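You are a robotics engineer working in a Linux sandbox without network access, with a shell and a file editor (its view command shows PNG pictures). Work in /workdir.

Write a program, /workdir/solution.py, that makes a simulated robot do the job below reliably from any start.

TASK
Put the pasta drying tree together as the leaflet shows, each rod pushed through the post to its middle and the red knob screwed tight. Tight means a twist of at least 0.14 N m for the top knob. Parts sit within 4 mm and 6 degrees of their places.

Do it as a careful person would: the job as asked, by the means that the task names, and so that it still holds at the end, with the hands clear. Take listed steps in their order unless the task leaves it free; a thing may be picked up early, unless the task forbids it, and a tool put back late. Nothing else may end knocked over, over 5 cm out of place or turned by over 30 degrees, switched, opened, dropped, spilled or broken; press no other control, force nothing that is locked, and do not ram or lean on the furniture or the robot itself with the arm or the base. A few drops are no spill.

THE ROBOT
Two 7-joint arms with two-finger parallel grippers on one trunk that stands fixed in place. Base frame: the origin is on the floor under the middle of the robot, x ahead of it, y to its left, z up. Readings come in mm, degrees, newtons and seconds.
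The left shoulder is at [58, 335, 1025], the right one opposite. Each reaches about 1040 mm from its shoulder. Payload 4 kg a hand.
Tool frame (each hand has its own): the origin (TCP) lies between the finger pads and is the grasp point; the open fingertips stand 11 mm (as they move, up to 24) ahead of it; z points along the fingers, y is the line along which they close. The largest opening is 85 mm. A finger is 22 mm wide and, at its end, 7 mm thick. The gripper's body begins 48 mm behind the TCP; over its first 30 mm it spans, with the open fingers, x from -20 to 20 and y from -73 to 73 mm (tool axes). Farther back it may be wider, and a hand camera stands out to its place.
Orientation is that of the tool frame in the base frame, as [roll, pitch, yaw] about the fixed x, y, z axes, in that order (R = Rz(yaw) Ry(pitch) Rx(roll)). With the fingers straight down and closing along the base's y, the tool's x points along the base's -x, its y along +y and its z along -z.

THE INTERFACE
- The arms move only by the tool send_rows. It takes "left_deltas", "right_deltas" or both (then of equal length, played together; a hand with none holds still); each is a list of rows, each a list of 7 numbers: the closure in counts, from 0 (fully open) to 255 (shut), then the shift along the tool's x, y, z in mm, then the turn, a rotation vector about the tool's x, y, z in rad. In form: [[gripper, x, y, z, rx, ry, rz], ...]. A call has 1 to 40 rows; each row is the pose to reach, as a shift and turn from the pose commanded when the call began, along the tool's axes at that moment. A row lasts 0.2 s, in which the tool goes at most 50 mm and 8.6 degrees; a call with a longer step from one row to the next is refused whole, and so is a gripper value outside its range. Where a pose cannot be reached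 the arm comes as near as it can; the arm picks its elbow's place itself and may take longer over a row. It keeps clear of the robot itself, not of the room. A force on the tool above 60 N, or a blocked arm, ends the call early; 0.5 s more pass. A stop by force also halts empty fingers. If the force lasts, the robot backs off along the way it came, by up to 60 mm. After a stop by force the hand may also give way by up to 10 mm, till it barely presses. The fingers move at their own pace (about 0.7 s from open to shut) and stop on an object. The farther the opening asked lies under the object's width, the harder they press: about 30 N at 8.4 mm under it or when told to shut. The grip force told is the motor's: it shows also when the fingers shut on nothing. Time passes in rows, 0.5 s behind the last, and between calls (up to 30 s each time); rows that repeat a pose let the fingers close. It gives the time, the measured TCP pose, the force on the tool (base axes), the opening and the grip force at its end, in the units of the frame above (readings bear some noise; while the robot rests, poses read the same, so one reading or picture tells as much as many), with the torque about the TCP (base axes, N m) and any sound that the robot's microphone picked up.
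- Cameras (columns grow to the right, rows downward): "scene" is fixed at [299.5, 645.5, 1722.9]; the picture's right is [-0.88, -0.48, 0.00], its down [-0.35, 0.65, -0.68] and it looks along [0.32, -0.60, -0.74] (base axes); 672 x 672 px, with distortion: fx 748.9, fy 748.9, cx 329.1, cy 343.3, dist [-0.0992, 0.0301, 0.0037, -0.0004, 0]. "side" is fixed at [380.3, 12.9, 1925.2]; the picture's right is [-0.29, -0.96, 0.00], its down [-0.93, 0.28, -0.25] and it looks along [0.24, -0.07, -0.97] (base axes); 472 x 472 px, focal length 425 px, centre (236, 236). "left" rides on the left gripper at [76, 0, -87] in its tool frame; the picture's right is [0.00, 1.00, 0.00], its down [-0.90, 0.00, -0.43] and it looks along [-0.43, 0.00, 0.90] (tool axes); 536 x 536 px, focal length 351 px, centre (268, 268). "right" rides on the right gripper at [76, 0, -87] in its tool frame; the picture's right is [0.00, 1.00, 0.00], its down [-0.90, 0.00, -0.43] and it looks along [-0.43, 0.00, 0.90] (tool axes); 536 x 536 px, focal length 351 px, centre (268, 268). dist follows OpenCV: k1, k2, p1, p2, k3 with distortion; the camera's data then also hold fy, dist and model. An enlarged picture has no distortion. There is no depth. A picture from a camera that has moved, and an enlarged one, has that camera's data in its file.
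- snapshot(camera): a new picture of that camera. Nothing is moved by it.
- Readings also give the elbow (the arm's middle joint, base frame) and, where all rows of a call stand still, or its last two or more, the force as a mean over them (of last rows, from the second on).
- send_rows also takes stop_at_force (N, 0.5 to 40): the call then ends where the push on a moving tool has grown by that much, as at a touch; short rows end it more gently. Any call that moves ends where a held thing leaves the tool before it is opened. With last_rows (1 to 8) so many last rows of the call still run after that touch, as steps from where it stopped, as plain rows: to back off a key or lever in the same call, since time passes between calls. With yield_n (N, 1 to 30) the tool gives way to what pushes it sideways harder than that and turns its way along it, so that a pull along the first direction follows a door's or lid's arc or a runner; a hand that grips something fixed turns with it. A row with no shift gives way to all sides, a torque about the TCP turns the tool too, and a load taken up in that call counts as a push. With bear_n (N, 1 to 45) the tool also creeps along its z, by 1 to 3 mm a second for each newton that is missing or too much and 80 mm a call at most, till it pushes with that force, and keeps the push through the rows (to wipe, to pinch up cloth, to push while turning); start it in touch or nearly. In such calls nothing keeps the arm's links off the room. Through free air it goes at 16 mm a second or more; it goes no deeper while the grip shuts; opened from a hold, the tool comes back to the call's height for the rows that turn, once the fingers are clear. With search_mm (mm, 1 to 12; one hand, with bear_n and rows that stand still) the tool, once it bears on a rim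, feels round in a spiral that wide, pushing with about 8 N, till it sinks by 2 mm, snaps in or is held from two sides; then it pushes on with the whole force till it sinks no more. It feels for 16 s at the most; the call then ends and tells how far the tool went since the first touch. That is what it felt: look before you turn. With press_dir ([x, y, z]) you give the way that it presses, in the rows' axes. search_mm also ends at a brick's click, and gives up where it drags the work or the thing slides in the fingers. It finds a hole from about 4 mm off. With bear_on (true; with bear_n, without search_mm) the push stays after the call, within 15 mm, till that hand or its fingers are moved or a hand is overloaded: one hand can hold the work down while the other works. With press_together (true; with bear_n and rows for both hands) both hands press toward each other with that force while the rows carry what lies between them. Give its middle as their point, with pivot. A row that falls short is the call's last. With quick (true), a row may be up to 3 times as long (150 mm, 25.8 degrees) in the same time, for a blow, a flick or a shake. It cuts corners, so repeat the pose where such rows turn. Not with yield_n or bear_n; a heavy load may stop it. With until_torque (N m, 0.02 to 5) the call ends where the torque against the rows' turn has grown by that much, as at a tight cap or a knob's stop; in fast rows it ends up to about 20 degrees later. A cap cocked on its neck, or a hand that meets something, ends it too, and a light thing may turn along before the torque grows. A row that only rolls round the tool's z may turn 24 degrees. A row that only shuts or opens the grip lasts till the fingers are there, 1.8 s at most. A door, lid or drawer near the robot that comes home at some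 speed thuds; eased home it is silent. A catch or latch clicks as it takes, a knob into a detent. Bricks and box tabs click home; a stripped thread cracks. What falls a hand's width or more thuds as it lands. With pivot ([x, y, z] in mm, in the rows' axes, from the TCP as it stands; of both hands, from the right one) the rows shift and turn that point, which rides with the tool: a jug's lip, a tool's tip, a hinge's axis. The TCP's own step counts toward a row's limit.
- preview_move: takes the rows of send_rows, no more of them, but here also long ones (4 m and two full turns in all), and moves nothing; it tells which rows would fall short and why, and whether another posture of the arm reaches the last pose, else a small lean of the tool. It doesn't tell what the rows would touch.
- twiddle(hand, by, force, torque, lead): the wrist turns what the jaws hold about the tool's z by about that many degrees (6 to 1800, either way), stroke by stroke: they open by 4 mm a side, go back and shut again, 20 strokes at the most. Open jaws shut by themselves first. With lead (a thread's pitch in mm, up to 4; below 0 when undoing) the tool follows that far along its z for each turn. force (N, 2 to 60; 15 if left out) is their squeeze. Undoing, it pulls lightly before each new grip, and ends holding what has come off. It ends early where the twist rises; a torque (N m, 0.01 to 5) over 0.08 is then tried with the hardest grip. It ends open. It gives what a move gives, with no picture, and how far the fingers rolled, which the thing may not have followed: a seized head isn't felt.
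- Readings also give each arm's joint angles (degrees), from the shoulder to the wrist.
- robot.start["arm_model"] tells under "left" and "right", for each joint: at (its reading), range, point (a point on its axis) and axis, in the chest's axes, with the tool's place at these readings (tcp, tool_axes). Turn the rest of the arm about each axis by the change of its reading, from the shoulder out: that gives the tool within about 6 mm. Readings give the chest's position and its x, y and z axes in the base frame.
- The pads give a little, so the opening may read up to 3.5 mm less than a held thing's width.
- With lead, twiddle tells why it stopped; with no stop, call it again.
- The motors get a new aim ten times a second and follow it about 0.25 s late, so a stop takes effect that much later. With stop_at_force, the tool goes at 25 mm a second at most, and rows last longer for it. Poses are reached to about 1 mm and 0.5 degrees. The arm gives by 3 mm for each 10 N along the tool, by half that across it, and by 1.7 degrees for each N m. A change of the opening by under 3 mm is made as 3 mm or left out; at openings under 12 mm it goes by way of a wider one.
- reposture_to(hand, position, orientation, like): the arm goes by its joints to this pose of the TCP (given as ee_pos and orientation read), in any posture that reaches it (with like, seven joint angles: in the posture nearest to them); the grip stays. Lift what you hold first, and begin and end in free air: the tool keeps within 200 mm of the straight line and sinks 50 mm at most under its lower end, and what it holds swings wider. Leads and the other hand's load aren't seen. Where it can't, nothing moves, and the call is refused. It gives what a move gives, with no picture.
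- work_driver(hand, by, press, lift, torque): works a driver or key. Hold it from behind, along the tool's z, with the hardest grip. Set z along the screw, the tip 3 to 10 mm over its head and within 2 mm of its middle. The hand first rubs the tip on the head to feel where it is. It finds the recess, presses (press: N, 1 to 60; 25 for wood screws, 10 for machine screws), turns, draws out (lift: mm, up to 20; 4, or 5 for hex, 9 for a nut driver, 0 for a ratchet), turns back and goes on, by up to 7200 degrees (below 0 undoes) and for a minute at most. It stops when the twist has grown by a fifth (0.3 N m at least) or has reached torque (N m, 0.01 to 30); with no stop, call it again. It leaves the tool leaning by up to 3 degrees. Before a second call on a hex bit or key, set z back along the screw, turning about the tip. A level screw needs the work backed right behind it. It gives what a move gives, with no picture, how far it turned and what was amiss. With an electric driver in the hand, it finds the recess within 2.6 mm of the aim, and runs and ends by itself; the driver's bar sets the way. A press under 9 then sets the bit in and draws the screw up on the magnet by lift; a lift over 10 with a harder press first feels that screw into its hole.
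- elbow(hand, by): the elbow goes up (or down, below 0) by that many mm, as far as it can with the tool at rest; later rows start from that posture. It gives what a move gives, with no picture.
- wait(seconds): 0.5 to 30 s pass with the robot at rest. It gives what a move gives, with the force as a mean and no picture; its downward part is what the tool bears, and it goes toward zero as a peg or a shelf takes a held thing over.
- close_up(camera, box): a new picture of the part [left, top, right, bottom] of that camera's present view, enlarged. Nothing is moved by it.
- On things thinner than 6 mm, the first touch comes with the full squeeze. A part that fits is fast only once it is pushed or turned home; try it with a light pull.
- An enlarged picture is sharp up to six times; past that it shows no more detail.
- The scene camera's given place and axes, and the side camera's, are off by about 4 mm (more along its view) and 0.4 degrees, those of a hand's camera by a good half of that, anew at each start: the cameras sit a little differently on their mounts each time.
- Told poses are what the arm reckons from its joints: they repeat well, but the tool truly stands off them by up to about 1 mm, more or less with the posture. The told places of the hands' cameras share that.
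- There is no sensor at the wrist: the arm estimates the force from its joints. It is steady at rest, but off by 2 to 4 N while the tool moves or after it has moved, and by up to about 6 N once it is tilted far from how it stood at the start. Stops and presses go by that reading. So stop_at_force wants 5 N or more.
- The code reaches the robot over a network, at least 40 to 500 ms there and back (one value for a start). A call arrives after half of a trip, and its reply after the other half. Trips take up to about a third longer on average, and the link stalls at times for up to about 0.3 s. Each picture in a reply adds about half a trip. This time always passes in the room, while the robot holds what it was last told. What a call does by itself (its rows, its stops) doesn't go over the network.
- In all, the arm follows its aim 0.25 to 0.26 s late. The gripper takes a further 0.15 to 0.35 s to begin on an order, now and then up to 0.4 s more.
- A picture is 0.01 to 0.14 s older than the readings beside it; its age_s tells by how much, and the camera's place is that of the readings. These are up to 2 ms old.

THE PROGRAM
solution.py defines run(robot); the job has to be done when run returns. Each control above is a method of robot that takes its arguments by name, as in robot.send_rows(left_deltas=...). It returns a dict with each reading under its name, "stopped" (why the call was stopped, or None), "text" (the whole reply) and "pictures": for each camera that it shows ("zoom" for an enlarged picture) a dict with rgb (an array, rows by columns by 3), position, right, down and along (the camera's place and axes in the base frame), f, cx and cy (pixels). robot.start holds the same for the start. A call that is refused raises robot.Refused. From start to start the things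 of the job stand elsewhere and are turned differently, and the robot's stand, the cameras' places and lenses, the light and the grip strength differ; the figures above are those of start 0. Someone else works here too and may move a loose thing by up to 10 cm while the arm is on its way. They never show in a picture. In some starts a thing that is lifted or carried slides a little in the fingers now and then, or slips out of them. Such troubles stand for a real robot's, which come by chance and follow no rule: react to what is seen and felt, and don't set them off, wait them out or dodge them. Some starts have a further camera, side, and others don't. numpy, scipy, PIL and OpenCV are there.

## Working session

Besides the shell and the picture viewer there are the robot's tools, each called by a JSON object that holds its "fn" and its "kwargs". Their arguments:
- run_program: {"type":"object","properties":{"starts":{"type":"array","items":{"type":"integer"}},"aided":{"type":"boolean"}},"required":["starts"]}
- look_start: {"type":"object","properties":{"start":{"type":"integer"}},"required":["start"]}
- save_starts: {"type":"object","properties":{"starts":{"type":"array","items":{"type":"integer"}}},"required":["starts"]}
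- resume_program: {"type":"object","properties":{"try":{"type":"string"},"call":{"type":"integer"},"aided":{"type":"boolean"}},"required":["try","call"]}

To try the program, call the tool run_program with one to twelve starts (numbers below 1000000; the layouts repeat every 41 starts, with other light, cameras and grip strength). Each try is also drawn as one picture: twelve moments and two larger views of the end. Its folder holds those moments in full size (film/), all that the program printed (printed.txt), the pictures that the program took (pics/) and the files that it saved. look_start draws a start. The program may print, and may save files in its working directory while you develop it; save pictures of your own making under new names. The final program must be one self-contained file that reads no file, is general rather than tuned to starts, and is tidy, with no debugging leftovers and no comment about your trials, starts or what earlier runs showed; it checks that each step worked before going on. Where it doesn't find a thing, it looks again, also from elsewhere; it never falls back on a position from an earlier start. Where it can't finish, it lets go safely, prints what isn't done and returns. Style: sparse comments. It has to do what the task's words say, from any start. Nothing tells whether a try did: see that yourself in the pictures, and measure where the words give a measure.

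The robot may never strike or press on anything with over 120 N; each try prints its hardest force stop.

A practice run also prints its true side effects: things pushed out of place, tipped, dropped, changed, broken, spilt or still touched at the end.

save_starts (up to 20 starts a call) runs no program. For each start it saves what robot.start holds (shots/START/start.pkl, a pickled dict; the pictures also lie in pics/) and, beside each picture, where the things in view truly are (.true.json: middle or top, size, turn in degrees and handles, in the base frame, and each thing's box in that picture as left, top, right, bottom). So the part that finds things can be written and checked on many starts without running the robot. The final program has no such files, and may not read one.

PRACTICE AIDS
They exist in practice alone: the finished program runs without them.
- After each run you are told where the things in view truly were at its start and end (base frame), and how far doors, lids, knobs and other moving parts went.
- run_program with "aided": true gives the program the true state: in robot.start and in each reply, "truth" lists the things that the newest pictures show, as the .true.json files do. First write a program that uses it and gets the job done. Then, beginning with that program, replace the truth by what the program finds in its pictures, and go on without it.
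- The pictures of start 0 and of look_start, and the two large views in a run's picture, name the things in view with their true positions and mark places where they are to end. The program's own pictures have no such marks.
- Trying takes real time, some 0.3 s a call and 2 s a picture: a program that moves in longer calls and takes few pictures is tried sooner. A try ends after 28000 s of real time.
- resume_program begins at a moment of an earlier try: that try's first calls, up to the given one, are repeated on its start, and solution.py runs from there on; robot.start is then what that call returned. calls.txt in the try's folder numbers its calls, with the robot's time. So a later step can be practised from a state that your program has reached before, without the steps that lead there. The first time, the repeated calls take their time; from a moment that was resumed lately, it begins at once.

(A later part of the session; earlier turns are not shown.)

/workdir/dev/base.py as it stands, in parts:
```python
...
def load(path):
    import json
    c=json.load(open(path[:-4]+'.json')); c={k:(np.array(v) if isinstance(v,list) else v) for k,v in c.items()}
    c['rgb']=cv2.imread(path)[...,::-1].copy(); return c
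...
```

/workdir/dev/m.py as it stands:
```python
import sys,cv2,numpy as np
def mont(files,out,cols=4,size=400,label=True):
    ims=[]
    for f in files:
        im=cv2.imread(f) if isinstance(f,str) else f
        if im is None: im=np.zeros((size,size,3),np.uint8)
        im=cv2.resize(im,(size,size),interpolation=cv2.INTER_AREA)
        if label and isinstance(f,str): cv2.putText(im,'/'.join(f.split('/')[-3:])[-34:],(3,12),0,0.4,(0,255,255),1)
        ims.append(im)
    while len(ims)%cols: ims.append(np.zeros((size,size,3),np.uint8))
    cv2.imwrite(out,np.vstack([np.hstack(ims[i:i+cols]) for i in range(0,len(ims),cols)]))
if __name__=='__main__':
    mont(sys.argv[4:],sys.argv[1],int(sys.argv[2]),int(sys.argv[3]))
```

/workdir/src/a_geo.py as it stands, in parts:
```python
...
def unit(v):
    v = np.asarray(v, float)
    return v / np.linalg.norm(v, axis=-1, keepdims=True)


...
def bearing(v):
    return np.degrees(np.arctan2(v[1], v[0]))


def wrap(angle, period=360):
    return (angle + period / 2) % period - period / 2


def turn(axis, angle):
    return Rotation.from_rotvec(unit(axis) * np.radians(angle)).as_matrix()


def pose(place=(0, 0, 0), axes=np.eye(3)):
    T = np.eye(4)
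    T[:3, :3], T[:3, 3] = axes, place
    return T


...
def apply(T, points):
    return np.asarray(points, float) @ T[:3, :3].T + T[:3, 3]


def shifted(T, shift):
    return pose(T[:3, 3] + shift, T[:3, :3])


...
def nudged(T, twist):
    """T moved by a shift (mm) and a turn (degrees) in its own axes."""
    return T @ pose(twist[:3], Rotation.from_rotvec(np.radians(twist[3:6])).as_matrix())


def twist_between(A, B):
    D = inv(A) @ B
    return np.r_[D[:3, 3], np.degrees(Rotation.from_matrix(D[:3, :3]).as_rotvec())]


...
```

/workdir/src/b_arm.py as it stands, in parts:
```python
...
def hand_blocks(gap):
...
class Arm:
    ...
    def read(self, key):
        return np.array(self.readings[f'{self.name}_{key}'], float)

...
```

View /workdir/runs/021_start4/film.png

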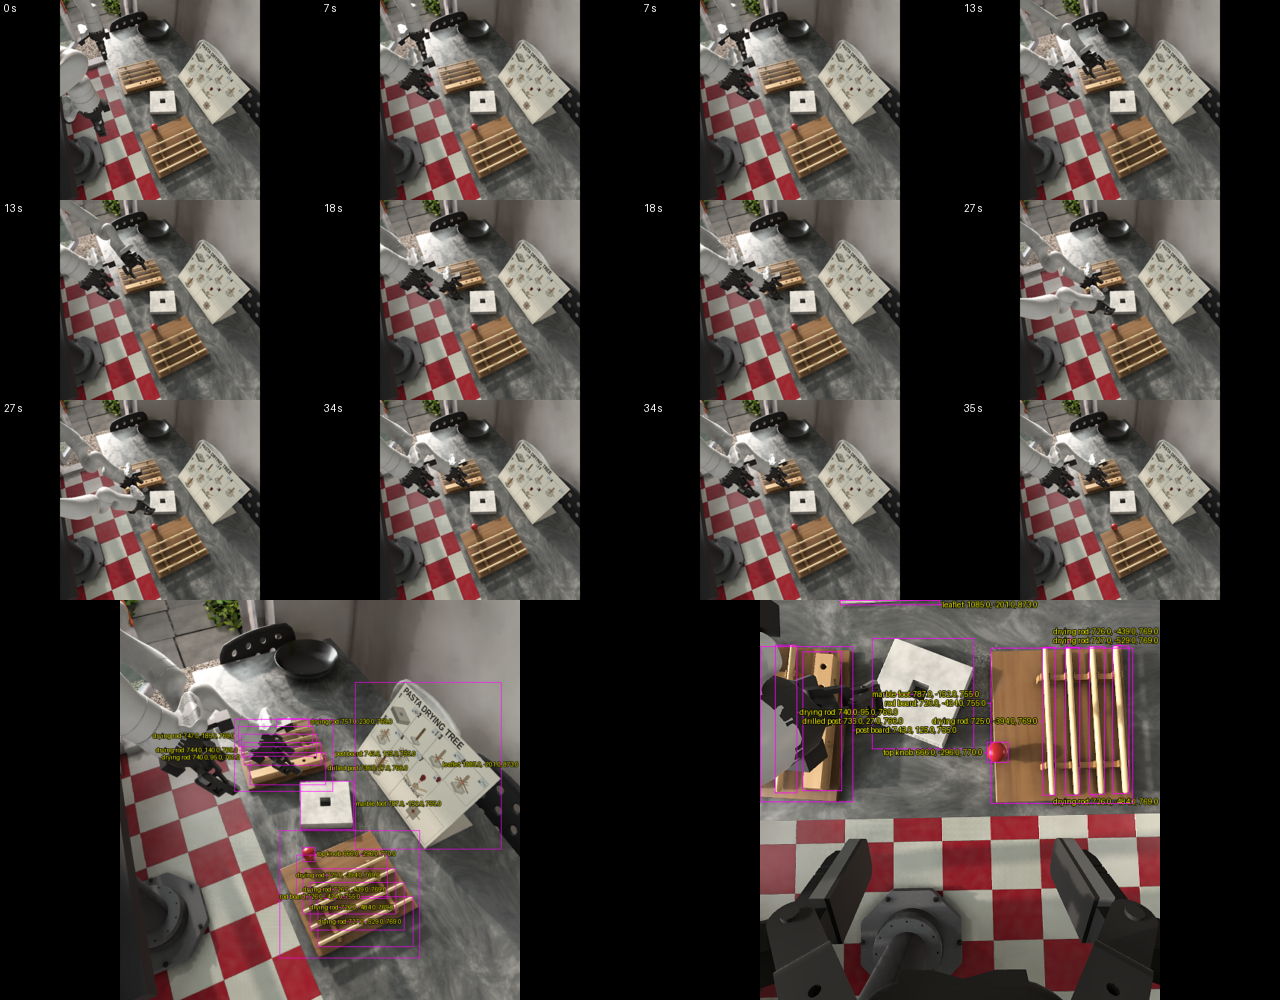

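```bash
cd /workdir/src; cat > c_vis.py <<'E'
# ---------------------------------------------------------------- pictures

class View:
    """A picture of a hand's camera, with the boxes that may hide things in it."""

    def __init__(self, picture, arm, screens=()):
        self.rgb = np.asarray(picture['rgb'], np.float32)
        self.size = self.rgb.shape[0]
        self.lens = np.array([[picture['f'], 0, picture['cx'] - .5], [0, picture['f'], picture['cy'] - .5], [0, 0, 1]])
        self.arm, self.tool, self.screens = arm, arm.pose, list(screens)
        self.seat = inv(self.tool) @ pose(picture['position'], np.column_stack(
            [picture['right'], picture['down'], picture['along']]))
        self.slopes = {}

    @property
    def camera(self):
        return self.tool @ self.arm.mount @ self.seat

    @property
    def eye(self):
        return self.camera[:3, 3]

    def project(self, points, camera=None):
        p = apply(inv(self.camera if camera is None else camera), points) @ self.lens.T
        return p[..., :2] / np.maximum(p[..., 2:], 1)

    def scale(self, points):
        return self.lens[0, 0] / np.maximum(apply(inv(self.camera), points)[..., 2], 20)

    def ray(self, pixel):
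        return unit(self.camera[:3, :3] @ inv(self.lens) @ np.r_[pixel, 1])

    def sees(self, points):
        uv = self.project(points)
        free = ((uv > 3) & (uv < self.size - 4)).all(1)
        for T, half in self.screens:
            eye = apply(inv(T), self.eye)
            if (np.abs(eye) > half + 3).any():
                way = apply(inv(T), points) - eye + 1e-9
                a, b = (-half - 1 - eye) / way, (half + 1 - eye) / way
                enter, leave = np.minimum(a, b).max(1), np.maximum(a, b).min(1)
                free &= ~((enter < leave) & (enter > 0) & (enter < 1))
        return free

    def flat(self, T, half, step):
        """The picture laid out on the x-y plane of T."""
        n = 2 * int(half / step) + 1
        grid = np.array([[step, 0, -step * (n // 2)], [0, step, -step * (n // 2)], [0, 0, 0], [0, 0, 1]])
        return cv2.warpPerspective(self.rgb, self.lens @ (inv(self.camera) @ T @ grid)[:3], (n, n),
                                   flags=cv2.INTER_LINEAR | cv2.WARP_INVERSE_MAP)

    def contrast(self, uv, normals, blur):
        """The size of the colour step across a line through each pixel."""
        blur = max(1.0, round(blur * 2) / 2)
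        if blur not in self.slopes:
            soft = cv2.GaussianBlur(self.rgb, (0, 0), blur) * (blur * 1.45 / 8)
            self.slopes[blur] = cv2.Sobel(soft, -1, 1, 0), cv2.Sobel(soft, -1, 0, 1)
        uv = uv.astype(np.float32)
        gx, gy = (cv2.remap(g, uv, None, cv2.INTER_LINEAR) for g in self.slopes[blur])
        return np.linalg.norm(gx * normals[..., :1] + gy * normals[..., 1:], axis=-1)


def stroke(a, b, spacing=6.0, trim=2.0):
    """Rows of point and tangent along a straight edge."""
    a, b = np.array(a, float), np.array(b, float)
    length = np.linalg.norm(b - a)
    steps = np.linspace(trim, length - trim, int(length / spacing) + 2)[:, None]
    return np.hstack([a + steps * unit(b - a), 0 * steps + unit(b - a)])


def ring(centre, u, v, radius, n=12):
    a = np.linspace(0, 2 * np.pi, n, endpoint=False)[:, None]
    return np.hstack([centre + radius * (np.cos(a) * u + np.sin(a) * v), np.cos(a) * v - np.sin(a) * u])


def box_edges(low, high, eye, spacings):
    corners, edges = np.array([low, high], float), []
    facing = np.array([eye < corners[0], eye > corners[1]])
    for k, spacing in enumerate(spacings):
        i, j = (k + 1) % 3, (k + 2) % 3
        for s, t in itertools.product((0, 1), repeat=2):
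            if spacing and (facing[s, i] or facing[t, j]):
                a, b = corners.copy()
                a[i], a[j] = b[i], b[j] = corners[s, i], corners[t, j]
                edges.append(stroke(a, b, spacing))
    return np.vstack(edges)


def foot_outline(eye):
    edges = box_edges((-FOOT_HALF, -FOOT_HALF, -FOOT_HEIGHT), (FOOT_HALF, FOOT_HALF, 0), eye, (6, 6, 6))
    return edges[edges[:, 2] > 1 - FOOT_HEIGHT]


def hole_axis(i):
    return X if i % 2 else Y


def post_outline(eye, holes=range(8), ends=True):
    edges = [box_edges((-POST_HALF, -POST_HALF, 0), (POST_HALF, POST_HALF, POST_LENGTH), eye, (3 * ends, 3 * ends, 6))]
    for i in holes:
        out = hole_axis(i) * np.sign(eye @ hole_axis(i))
        centre = POST_HALF * out + HOLES[i] * UP
        if unit(eye - centre) @ out > .4:
            edges.append(ring(centre, UP, np.cross(out, UP), 5.5))
    return np.vstack(edges)


def rod_outline(eye, ends=True):
    toward = unit(eye * [1, 1, 0])
    across = np.cross(UP, toward)
    edges = [stroke(s * ROD_RADIUS * across - ROD_HALF * UP, s * ROD_RADIUS * across + ROD_HALF * UP, 6, 5)
             for s in (-1, 1)]
    for s in (-1, 1) * ends:
        rims = [s * ROD_HALF * UP + t * 3 * toward for t in (-1, 1)]
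        rims += [s * (ROD_HALF - 3) * UP + t * ROD_RADIUS * toward for t in (-1, 1)]
        off = np.linalg.norm(eye[:2])
        rim = max(rims, key=lambda p: s * (p[2] - eye[2]) / (off - p @ toward))
        edges.append(stroke(rim - 1.5 * across, rim + 1.5 * across, .5, 0))
    return np.vstack(edges)


def visible(view, outline, T):
    edges = outline(apply(inv(T), view.eye))
    edges = edges[view.sees(apply(T, edges[:, :3]))]
    uv = view.project(apply(T, edges[:, :3]))
    along = unit(view.project(apply(T, edges[:, :3] + edges[:, 3:])) - uv + 1e-9)
    return edges[:, :3], along[:, ::-1] * [1, -1]


def sweep(sights, T, *ranges, blur=1.0, pivot=(0, 0, 0)):
    """Tries every mix of (twist index, reach, step) on T; returns the pose whose outline fits best."""
    twists = np.zeros((1, 6))
    for index, reach, step in ranges:
        values = np.arange(-int(reach / step), int(reach / step) + 1) * step
        twists = (twists[:, None] + values[:, None] * np.eye(6)[index]).reshape(-1, 6)
    turns = Rotation.from_rotvec(np.radians(twists[:, 3:])).as_matrix()
    score = np.zeros(len(twists))
    for view, outline in sights:
        points, normals = visible(view, outline, T)
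        if len(points):
            soft = blur * np.median(view.scale(apply(T, points)))
            for part in np.array_split(np.arange(len(twists)), len(twists) // 2000 + 1):
                moved = (points - pivot) @ turns[part].transpose(0, 2, 1) + pivot + twists[part, None, :3]
                step = view.contrast(view.project(apply(T, moved)), normals, soft)
                score[part] += (step / (step + 25)).sum(1)
    return nudged(T @ pose(pivot), twists[score.argmax()]) @ inv(pose(pivot))


def match(view, outline, T, reach):
    """Pairs outline points with the nearest clear edges. Returns the pairs and how many points were in view."""
    points, normals = visible(view, outline, T)
    if not len(points):
        return (points, normals, normals, np.zeros(0)), 0
    uv, scale = view.project(apply(T, points)), view.scale(apply(T, points))
    ticks = np.linspace(-1, 1, 41)
    span = (reach * scale + 1.5)[:, None]
    step = view.contrast(uv[:, None] + (span * ticks)[..., None] * normals[:, None], normals[:, None],
                         .3 * np.median(scale))
    step = cv2.GaussianBlur(step, (5, 1), 1)
    peaks = (step[:, 1:-1] >= step[:, :-2]) & (step[:, 1:-1] > step[:, 2:]) & (step[:, 1:-1] > 5)
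    k = (peaks * step[:, 1:-1] * (1 - .7 * ticks[1:-1] ** 2)).argmax(1) + 1
    a, b, c = (step[np.arange(len(k)), k + d] for d in (-1, 0, 1))
    offset = ticks[k] + .025 * (c - a) / np.maximum(2 * b - a - c, 1e-6)
    ok = peaks.any(1)
    found = uv + span * offset[:, None] * normals
    return (points[ok], normals[ok], found[ok], scale[ok]), len(points)


def misses(view, pairs, T, camera=None):
    points, normals, found, scale = pairs
    return ((view.project(apply(T, points), camera) - found) * normals).sum(1) / scale


def robust(miss, noise=.35):
    return np.sign(miss) * np.sqrt(np.log1p((miss / noise) ** 2)) * .5


def polish(sights, T, spread, reaches=(2.5, 1.5, 1.0), prior=None):
    """Fits a pose to the edges, within a spread (mm, degrees). Returns it and the share of outline seen to fit."""
    prior = T if prior is None else prior
    free = np.flatnonzero(spread)
    basis = np.diag(spread).astype(float)[free]
    x = twist_between(prior, T)[free] / np.array(spread, float)[free]
    for reach in reaches:
        found = [(view, *match(view, outline, T, reach)) for view, outline in sights]

        def residuals(x):
            T = nudged(prior, x @ basis)
            return np.concatenate([robust(misses(view, pairs, T), reach / 3) for view, pairs, _ in found] + [x])
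        x = least_squares(residuals, x, method='lm', max_nfev=100).x
        T = nudged(prior, x @ basis)
    good = sum((np.abs(misses(view, pairs, T)) < .7).sum() for view, pairs, _ in found)
    return T, good / max(sum(n for _, _, n in found), 30)


def calibrate(views, foot):
    """Finds how a hand's camera truly sits from its views of the foot; returns the foot's pose."""
    arm = views[0].arm
    spread = np.r_[2.5, 2.5, 2.5, .3, .3, .3, 5, 5, .7, 2, [.35] * 3 * len(views)]

    def unpack(x):
        x = x * spread
        T = nudged(foot, np.r_[x[6:9], 0, 0, x[9]])
        return nudged(CAMERA, x[:6]) @ inv(CAMERA), T, [shifted(T, slack) for slack in x[10:].reshape(-1, 3)]
    x = np.zeros(len(spread))
    seen = [polish([(view, foot_outline)], sweep([(view, foot_outline)], foot, (0, 9, 1), (1, 9, 1)),
                   (5, 5, 3, .5, .5, 2))[0] for view in views]
    for reach in (1.5, 1.0):
        found = [match(view, foot_outline, T, reach)[0] for view, T in zip(views, seen)]

        def residuals(x):
            mount, _, places = unpack(x)
            return np.concatenate([robust(misses(view, pairs, T, view.tool @ mount @ view.seat), reach / 3)
                                   for view, pairs, T in zip(views, found, places)] + [x])
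        x = least_squares(residuals, x, method='lm').x
        arm.mount, T, seen = unpack(x)
    return T


def mean_over(image, length, width):
    return cv2.blur(image, (2 * int(length / 4) + 1, 2 * int(width / 4) + 1))


def slid(image, dx, dy):
    return np.roll(image, (-int(round(dy / 2)), -int(round(dx / 2))), (0, 1))


def scan(view, centre, radius, angles, respond, count, gap):
    """The best places and courses for a pattern in the level plane through centre, at 2 mm a pixel."""
    hits = []
    for angle in angles:
        T = pose(centre, turn(UP, angle))
        score = respond(view.flat(T, radius + 150, 2.0))[75:-75, 75:-75].copy()
        for _ in range(count):
            v, u = np.unravel_index(score.argmax(), score.shape)
            place = 2.0 * (np.array([u, v]) - len(score) // 2)
            hits.append((score[v, u], T @ pose(np.r_[place, 0])))
            score[max(v - gap[1] // 2, 0):v + gap[1] // 2 + 1, max(u - gap[0] // 2, 0):u + gap[0] // 2 + 1] = -9
    best = []
    for score, T in sorted(hits, key=lambda hit: -hit[0]):
        twists = [twist_between(B, T) for _, B in best]
        if score > 0 and len(best) < count and not any(
                (np.abs(t[:2]) < gap).all() and abs(wrap(t[5], 180)) < 25 for t in twists):
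            best.append((score, T))
    return best


def foot_response(image):
    white = np.log(image.min(2) + 20)
    inside, outside = mean_over(white, 130, 18), mean_over(white, 110, 8)
    inner, outer = mean_over(white, 18, 130), mean_over(white, 8, 110)
    rims = [slid(inside, 0, s * 66) for s in (-1, 1)] + [slid(inner, s * 66, 0) for s in (-1, 1)]
    beyond = [slid(outside, 0, s * 90) for s in (-1, 1)] + [slid(outer, s * 90, 0) for s in (-1, 1)]
    steps = np.minimum(np.min(rims, 0) - np.array(beyond), .6)
    return steps.mean(0) + .5 * np.minimum(np.min(rims, 0) - mean_over(white, 24, 24), .6)


def hole_response(image):
    red = np.log(image[..., 0] + 20)
    core = mean_over(red, 5, 5)
    around = np.min([slid(core, 10 * x, 10 * y) for x, y in ((1, 0), (-1, 0), (0, 1), (0, -1))], 0)
    wood = mean_over((image[..., 0] - image[..., 2]) / (image[..., 0] + 20), 200, 20)
    dark = cv2.dilate(np.minimum(around - core, .5), np.ones((3, 3)))
    row = np.sort([slid(dark, x, 0) for x in (-60, -20, 20, 60)], 0)
    return row[:3].mean(0) * (wood > .08)


def rod_response(image):
    light = image[..., 0] + 30
    ridges = []
    for shade in (np.log(image[..., 0] + image[..., 1] + 40), 2 * (image[..., 0] - image[..., 2]) / light):
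        core = mean_over(shade, 9, 5)
        ridges.append(core - np.maximum(slid(core, 0, 9), slid(core, 0, -9)))
    ridge = np.clip(np.max(ridges, 0) / .2, 0, 1) * (image[..., 0] > image[..., 2] + 6)
    beyond = mean_over(ridge, 20, 1)
    return mean_over(ridge, 276, 1) - .1 * (slid(beyond, 156, 0) + slid(beyond, -156, 0))


def find_foot(view, centre, radius):
    fits = []
    for _, T in scan(view, centre, radius, range(0, 90, 5), foot_response, 3, (60, 60)):
        sights = [(view, foot_outline)]
        T = sweep(sights, T, (0, 12, 1.5), (1, 12, 1.5), (5, 5, 1), blur=1.5)
        if len(visible(view, foot_outline, T)[0]) > 60:
            fits.append(polish(sights, T, (5, 5, 0, 0, 0, 3)))
    return max(fits, key=lambda fit: fit[1], default=(None, 0))
E
cat > /workdir/dev/off.py <<'E'
import json,glob,os,sys,time
for f in sorted(glob.glob('/workdir/src/[a-d]_*.py')): exec(compile(open(f).read(),f,'exec'))
np.set_printoptions(precision=2,suppress=True,linewidth=170)
class FA:
    def __init__(s,name): s.name=name; s.mount=np.eye(4); s.pose=np.eye(4)
def pic(path):
    c=json.load(open(path[:-4]+'.json')); c={k:(np.array(v) if isinstance(v,list) else v) for k,v in c.items()}
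    c['rgb']=cv2.imread(path)[...,::-1].copy(); return c
def views(run):
    log=json.load(open(run+'/log.json')); P=[pic(p) for p in sorted(glob.glob(run+'/pics/*.png')) if '/000_' not in p]
    arms={n:FA(n) for n in('left','right')}; out=[]; T=[]
    for e in log:
        p=min(P,key=lambda p:np.abs(p['position']-e['pos']).sum()+abs(p['f']-e['f'])); a=arms[e['arm']]; a.pose=np.array(e['pose'])
        v=View(p,a,[(a.pose@B,h) for B,h in hand_blocks(85)]); v.tag=e['tag']; out.append(v)
        for t in e['truth']:
            if not any(u['name']==t['name'] and u['centre']==t['centre'] for u in T): T.append(t)
    return out,T
def draw(v,items,k=1):
    im=cv2.resize(v.rgb[...,::-1].astype(np.uint8),None,fx=k,fy=k,interpolation=cv2.INTER_CUBIC)
    for outline,T in items:
        p,n=visible(v,outline,T)
        for u in v.project(apply(T,p)): cv2.circle(im,tuple((((u+.5)*k-.5)*16).astype(int).tolist()),12,(0,255,0),-1,cv2.LINE_AA,4)
    return im
E
cd /workdir; cat > dev/t_foot.py <<'E'
from off import *
for run in sorted(glob.glob('/workdir/runs/021_*')):
    V,T=views(run); ft=[t for t in T if t['name']=='marble foot'][0]; c=np.array(ft['centre'])+[0,0,15]
    out=run[-8:]
    err=lambda F:np.r_[F[:3,3]-c,wrap(bearing(F[:3,0])-ft['yaw'],90)].round(1)
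    t0=time.time(); best=(None,0)
    for v in V[:2]:
        F,q=find_foot(v,np.array([700,0,770.]),300); out+=f' | {err(F) if F is not None else None} {q:.2f}'
        if q>best[1]: best=F,q
    print(out,round(time.time()-t0,1))
    for n in('left','right'):
        vs=[v for v in V if v.arm.name==n and v.tag=='cal']
        if len(vs)<2: continue
        t0=time.time(); F=calibrate(vs,best[0]); print('     ',n,len(vs),err(F),twist_between(CAMERA,vs[0].arm.mount@CAMERA),[round(polish([(v,foot_outline)],F,(1,1,1,0,0,.2))[1],2) for v in vs],round(time.time()-t0,1))
E
cd dev; python3 t_foot.py
```

```text
1_start0 | [  1.9 433.8   0.  -30. ] 0.17 | [-1.6 -1.6  0.  -0.2] 0.83 0.8
      right 3 [-0.5 -0.7 -0.   0.1] [ 1.34 -0.31 -0.09  0.13 -0.04 -0.2 ] [np.float64(0.96), np.float64(0.98), np.float64(0.95)] 0.2
start135 | [ 1.1 -3.   0.   0. ] 0.32 | [-11.1   4.8   0.   17. ] 0.16 0.8
      left 3 [-0.2 -0.6  0.   0.2] [ 1.15  0.34  0.37 -0.07 -0.32  0.02] [np.float64(0.91), np.float64(0.99), np.float64(0.9)] 0.2
      right 3 [ 0.4 -0.2 -0.4  0. ] [ 0.83  2.03  0.94  0.27  0.03 -0.06] [np.float64(0.99), np.float64(0.98), np.float64(0.99)] 0.2
_start15 | [-3.7  4.9  0.  -0.2] 0.61 | [ 2.4  5.7  0.  -0.2] 0.48 0.7
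      left 3 [ 0.3 -0.6 -0.6  0. ] [-0.39 -1.29 -2.88  0.17  0.1  -0.09] [np.float64(0.81), np.float64(0.98), np.float64(1.0)] 0.1
      right 3 [-0.8  0.2  0.2 -0.1] [ 3.28  2.26  1.65 -0.04  0.07 -0.05] [np.float64(0.93), np.float64(0.99), np.float64(0.96)] 0.1
_start16 | [-270.    51.8    0.   -13. ] 0.18 | [-274.9 -274.1    0.     5. ] 0.20 0.6
      left 3 [-274.9 -274.1    0.     5. ] [ 0. -0.  0.  0.  0.  0.] [np.float64(0.0), np.float64(0.0), np.float64(0.0)] 0.0
      right 3 [-274.9 -274.1    0.     5. ] [ 0. -0.  0.  0.  0.  0.] [np.float64(0.0), np.float64(0.0), np.float64(0.0)] 0.0
start174 | [-0.5  4.8  0.  -0.6] 0.73 | [ 0.1  1.   0.  -2. ] 0.32 0.7
      left 3 [-0.1 -0.9 -0.8 -0.4] [ 0.83  1.44 -2.    0.07  0.16 -0.02] [np.float64(0.9), np.float64(0.98), np.float64(0.96)] 0.2
      right 3 [-0.4 -0.1  0.3 -0.5] [-1.44  0.16  4.92  0.23  0.01 -0.14] [np.float64(0.98), np.float64(0.99), np.float64(1.0)] 0.2
_start19 | [ 2.6  3.3  0.  -0.5] 0.91 | [-8.4 -0.4  0.   8. ] 0.11 0.6
      left 2 [ 0.8 -0.4 -0.2 -0.5] [-2.46 -0.36 -1.8   0.25 -0.1  -0.04] [np.float64(0.96), np.float64(1.0)] 0.1
      right 3 [-0.  -0.4 -0.3 -0.4] [ 2.52  0.56 -1.09  0.09  0.11 -0.02] [np.float64(1.0), np.float64(0.97), np.float64(0.97)] 0.2
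start222 | [151.7 138.9   0.   44. ] 0.20 | [-10.3  -6.7   0.    0.7] 0.53 0.6
      left 3 [-1.5 -0.1 -0.7  0.3] [-2.06  0.92 -1.63 -0.02  0.17  0.07] [np.float64(0.94), np.float64(0.68), np.float64(0.58)] 0.2
      right 3 [-0.7  0.6 -0.3  0.7] [ 1.66  0.2  -2.3   0.07  0.14 -0.09] [np.float64(0.93), np.float64(0.99), np.float64(1.0)] 0.1
1_start3 | [-1.2  2.1  0.   0. ] 0.62 | [-195.3 -370.5    0.     7. ] 0.08 0.6
      left 3 [ 1.4  0.6 -0.3  0. ] [-1.21  0.66 -0.18 -0.26 -0.12  0.08] [np.float64(0.98), np.float64(1.0), np.float64(0.98)] 0.2
1_start4 | [-286.1  193.1    0.   -21.8] 0.15 | [-6.   1.1  0.  -6.3] 0.20 0.6
      left 2 [-2.3  2.9  0.  -5.6] [-4.49 -4.64  3.78  0.16 -0.31 -0.02] [np.float64(0.33), np.float64(0.26)] 0.2
      right 3 [-2.6 -4.4  0.  -5.7] [-0.69  0.9   0.47 -0.05 -0.   -0.05] [np.float64(0.26), np.float64(0.18), np.float64(0.32)] 0.3
_start52 | [ 60. 246.   0.  20.] 0.29 | [-77.8 -85.    0.   19.5] 0.19 0.6
      left 3 [ 60.  246.6  -0.   19.1] [ 0.07 -0.12  0.06  0.01 -0.   -0.02] [np.float64(0.2), np.float64(0.0), np.float64(0.0)] 0.1
1_start7 | [-2.1 -0.8  0.  -0. ] 0.59 | [ 3.2  1.5  0.  -0.1] 0.56 0.7
      left 3 [ 0.8 -1.2 -0.  -0.5] [-0.2  -0.28 -2.17 -0.08 -0.05 -0.07] [np.float64(0.95), np.float64(1.0), np.float64(0.98)] 0.1
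      right 2 [ 1.2 -0.   0.2 -0.1] [ 0.79  0.28  2.8  -0.18 -0.09  0.06] [np.float64(0.98), np.float64(0.91)] 0.1
_start88 | [-85.8 441.    0.   35. ] 0.08 | [-156.4 -206.6    0.     0.8] 0.24 0.6
      right 3 [-156.4 -206.6    0.     0.8] [ 0. -0.  0.  0.  0.  0.] [np.float64(0.0), np.float64(0.0), np.float64(0.0)] 0.0
```

```bash
cd /workdir/dev; cat > t1.py <<'E'
from off import *
from m import mont
ims=[]
for s,i in ((135,0),(135,1),(4,1),(174,1)):
    V,T=views(f'/workdir/runs/021_start{s}'); v=V[i]
    hits=scan(v,np.array([700,0,770.]),300,range(0,90,5),foot_response,3,(60,60))
    ft=[t for t in T if t['name']=='marble foot'][0]
    print(ft['centre'],ft['yaw']%90,[(round(sc,2),H[:2,3].round(),round(bearing(H[:3,0]))) for sc,H in hits])
    ims.append(draw(v,[(foot_outline,H) for _,H in hits[:1]]))
mont(ims,'/tmp/a.png',4,430)
E
python3 t1.py
```

```text
[735.0, -51.0, 755.0] 54.0 [(np.float32(0.9), array([733., -50.]), 55), (np.float32(0.72), array([733., -50.]), 30), (np.float32(0.57), array([736., -51.]), 85)]
[735.0, -51.0, 755.0] 54.0 [(np.float32(0.9), array([737., -51.]), 45), (np.float32(0.7), array([734., -51.]), 75), (np.float32(0.56), array([734., -50.]), 0)]
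[787.0, -152.0, 755.0] 67.0 [(np.float32(0.9), array([ 787., -151.]), 55), (np.float32(0.81), array([ 787., -150.]), 85), (np.float32(0.74), array([ 786., -150.]), 0)]
[714.0, -6.0, 755.0] 44.0 [(np.float32(0.9), array([713.,  -8.]), 35), (np.float32(0.79), array([710.,  -6.]), 60), (np.float32(0.56), array([710.,  -5.]), 85)]
```

View /tmp/a.png

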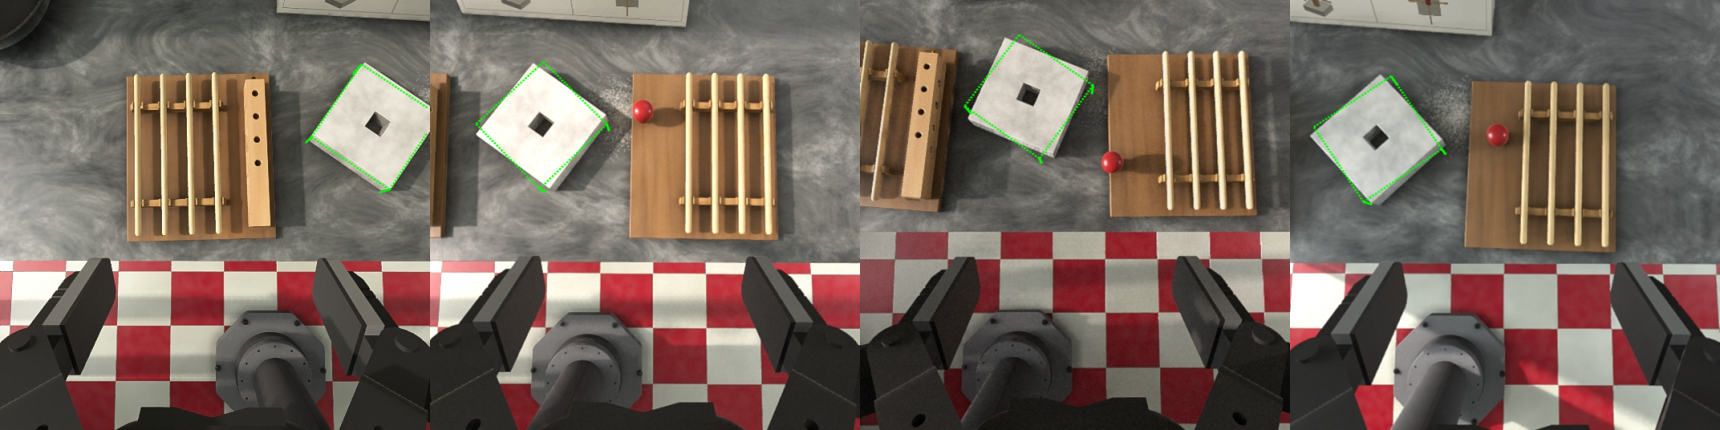

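```bash
cd /workdir; ls runs/018_start41/pics/*zoom.png runs/01[0-3]_start0/pics/*zoom.png | tr '\n' ' '; python3 dev/m.py /tmp/a.png 3 536 $(ls runs/018_start41/pics/*zoom.png | sed -n '1p;7p') $(ls runs/012_start0/pics/*zoom.png | head -1)
```

```text
runs/010_start0/pics/063_zoom.png runs/011_start0/pics/057_zoom.png runs/011_start0/pics/060_zoom.png runs/011_start0/pics/063_zoom.png runs/011_start0/pics/066_zoom.png runs/011_start0/pics/069_zoom.png runs/011_start0/pics/072_zoom.png runs/012_start0/pics/082_zoom.png runs/012_start0/pics/083_zoom.png runs/013_start0/pics/082_zoom.png runs/018_start41/pics/032_zoom.png runs/018_start41/pics/040_zoom.png runs/018_start41/pics/077_zoom.png runs/018_start41/pics/114_zoom.png runs/018_start41/pics/145_zoom.png runs/018_start41/pics/176_zoom.png runs/018_start41/pics/202_zoom.png 
```

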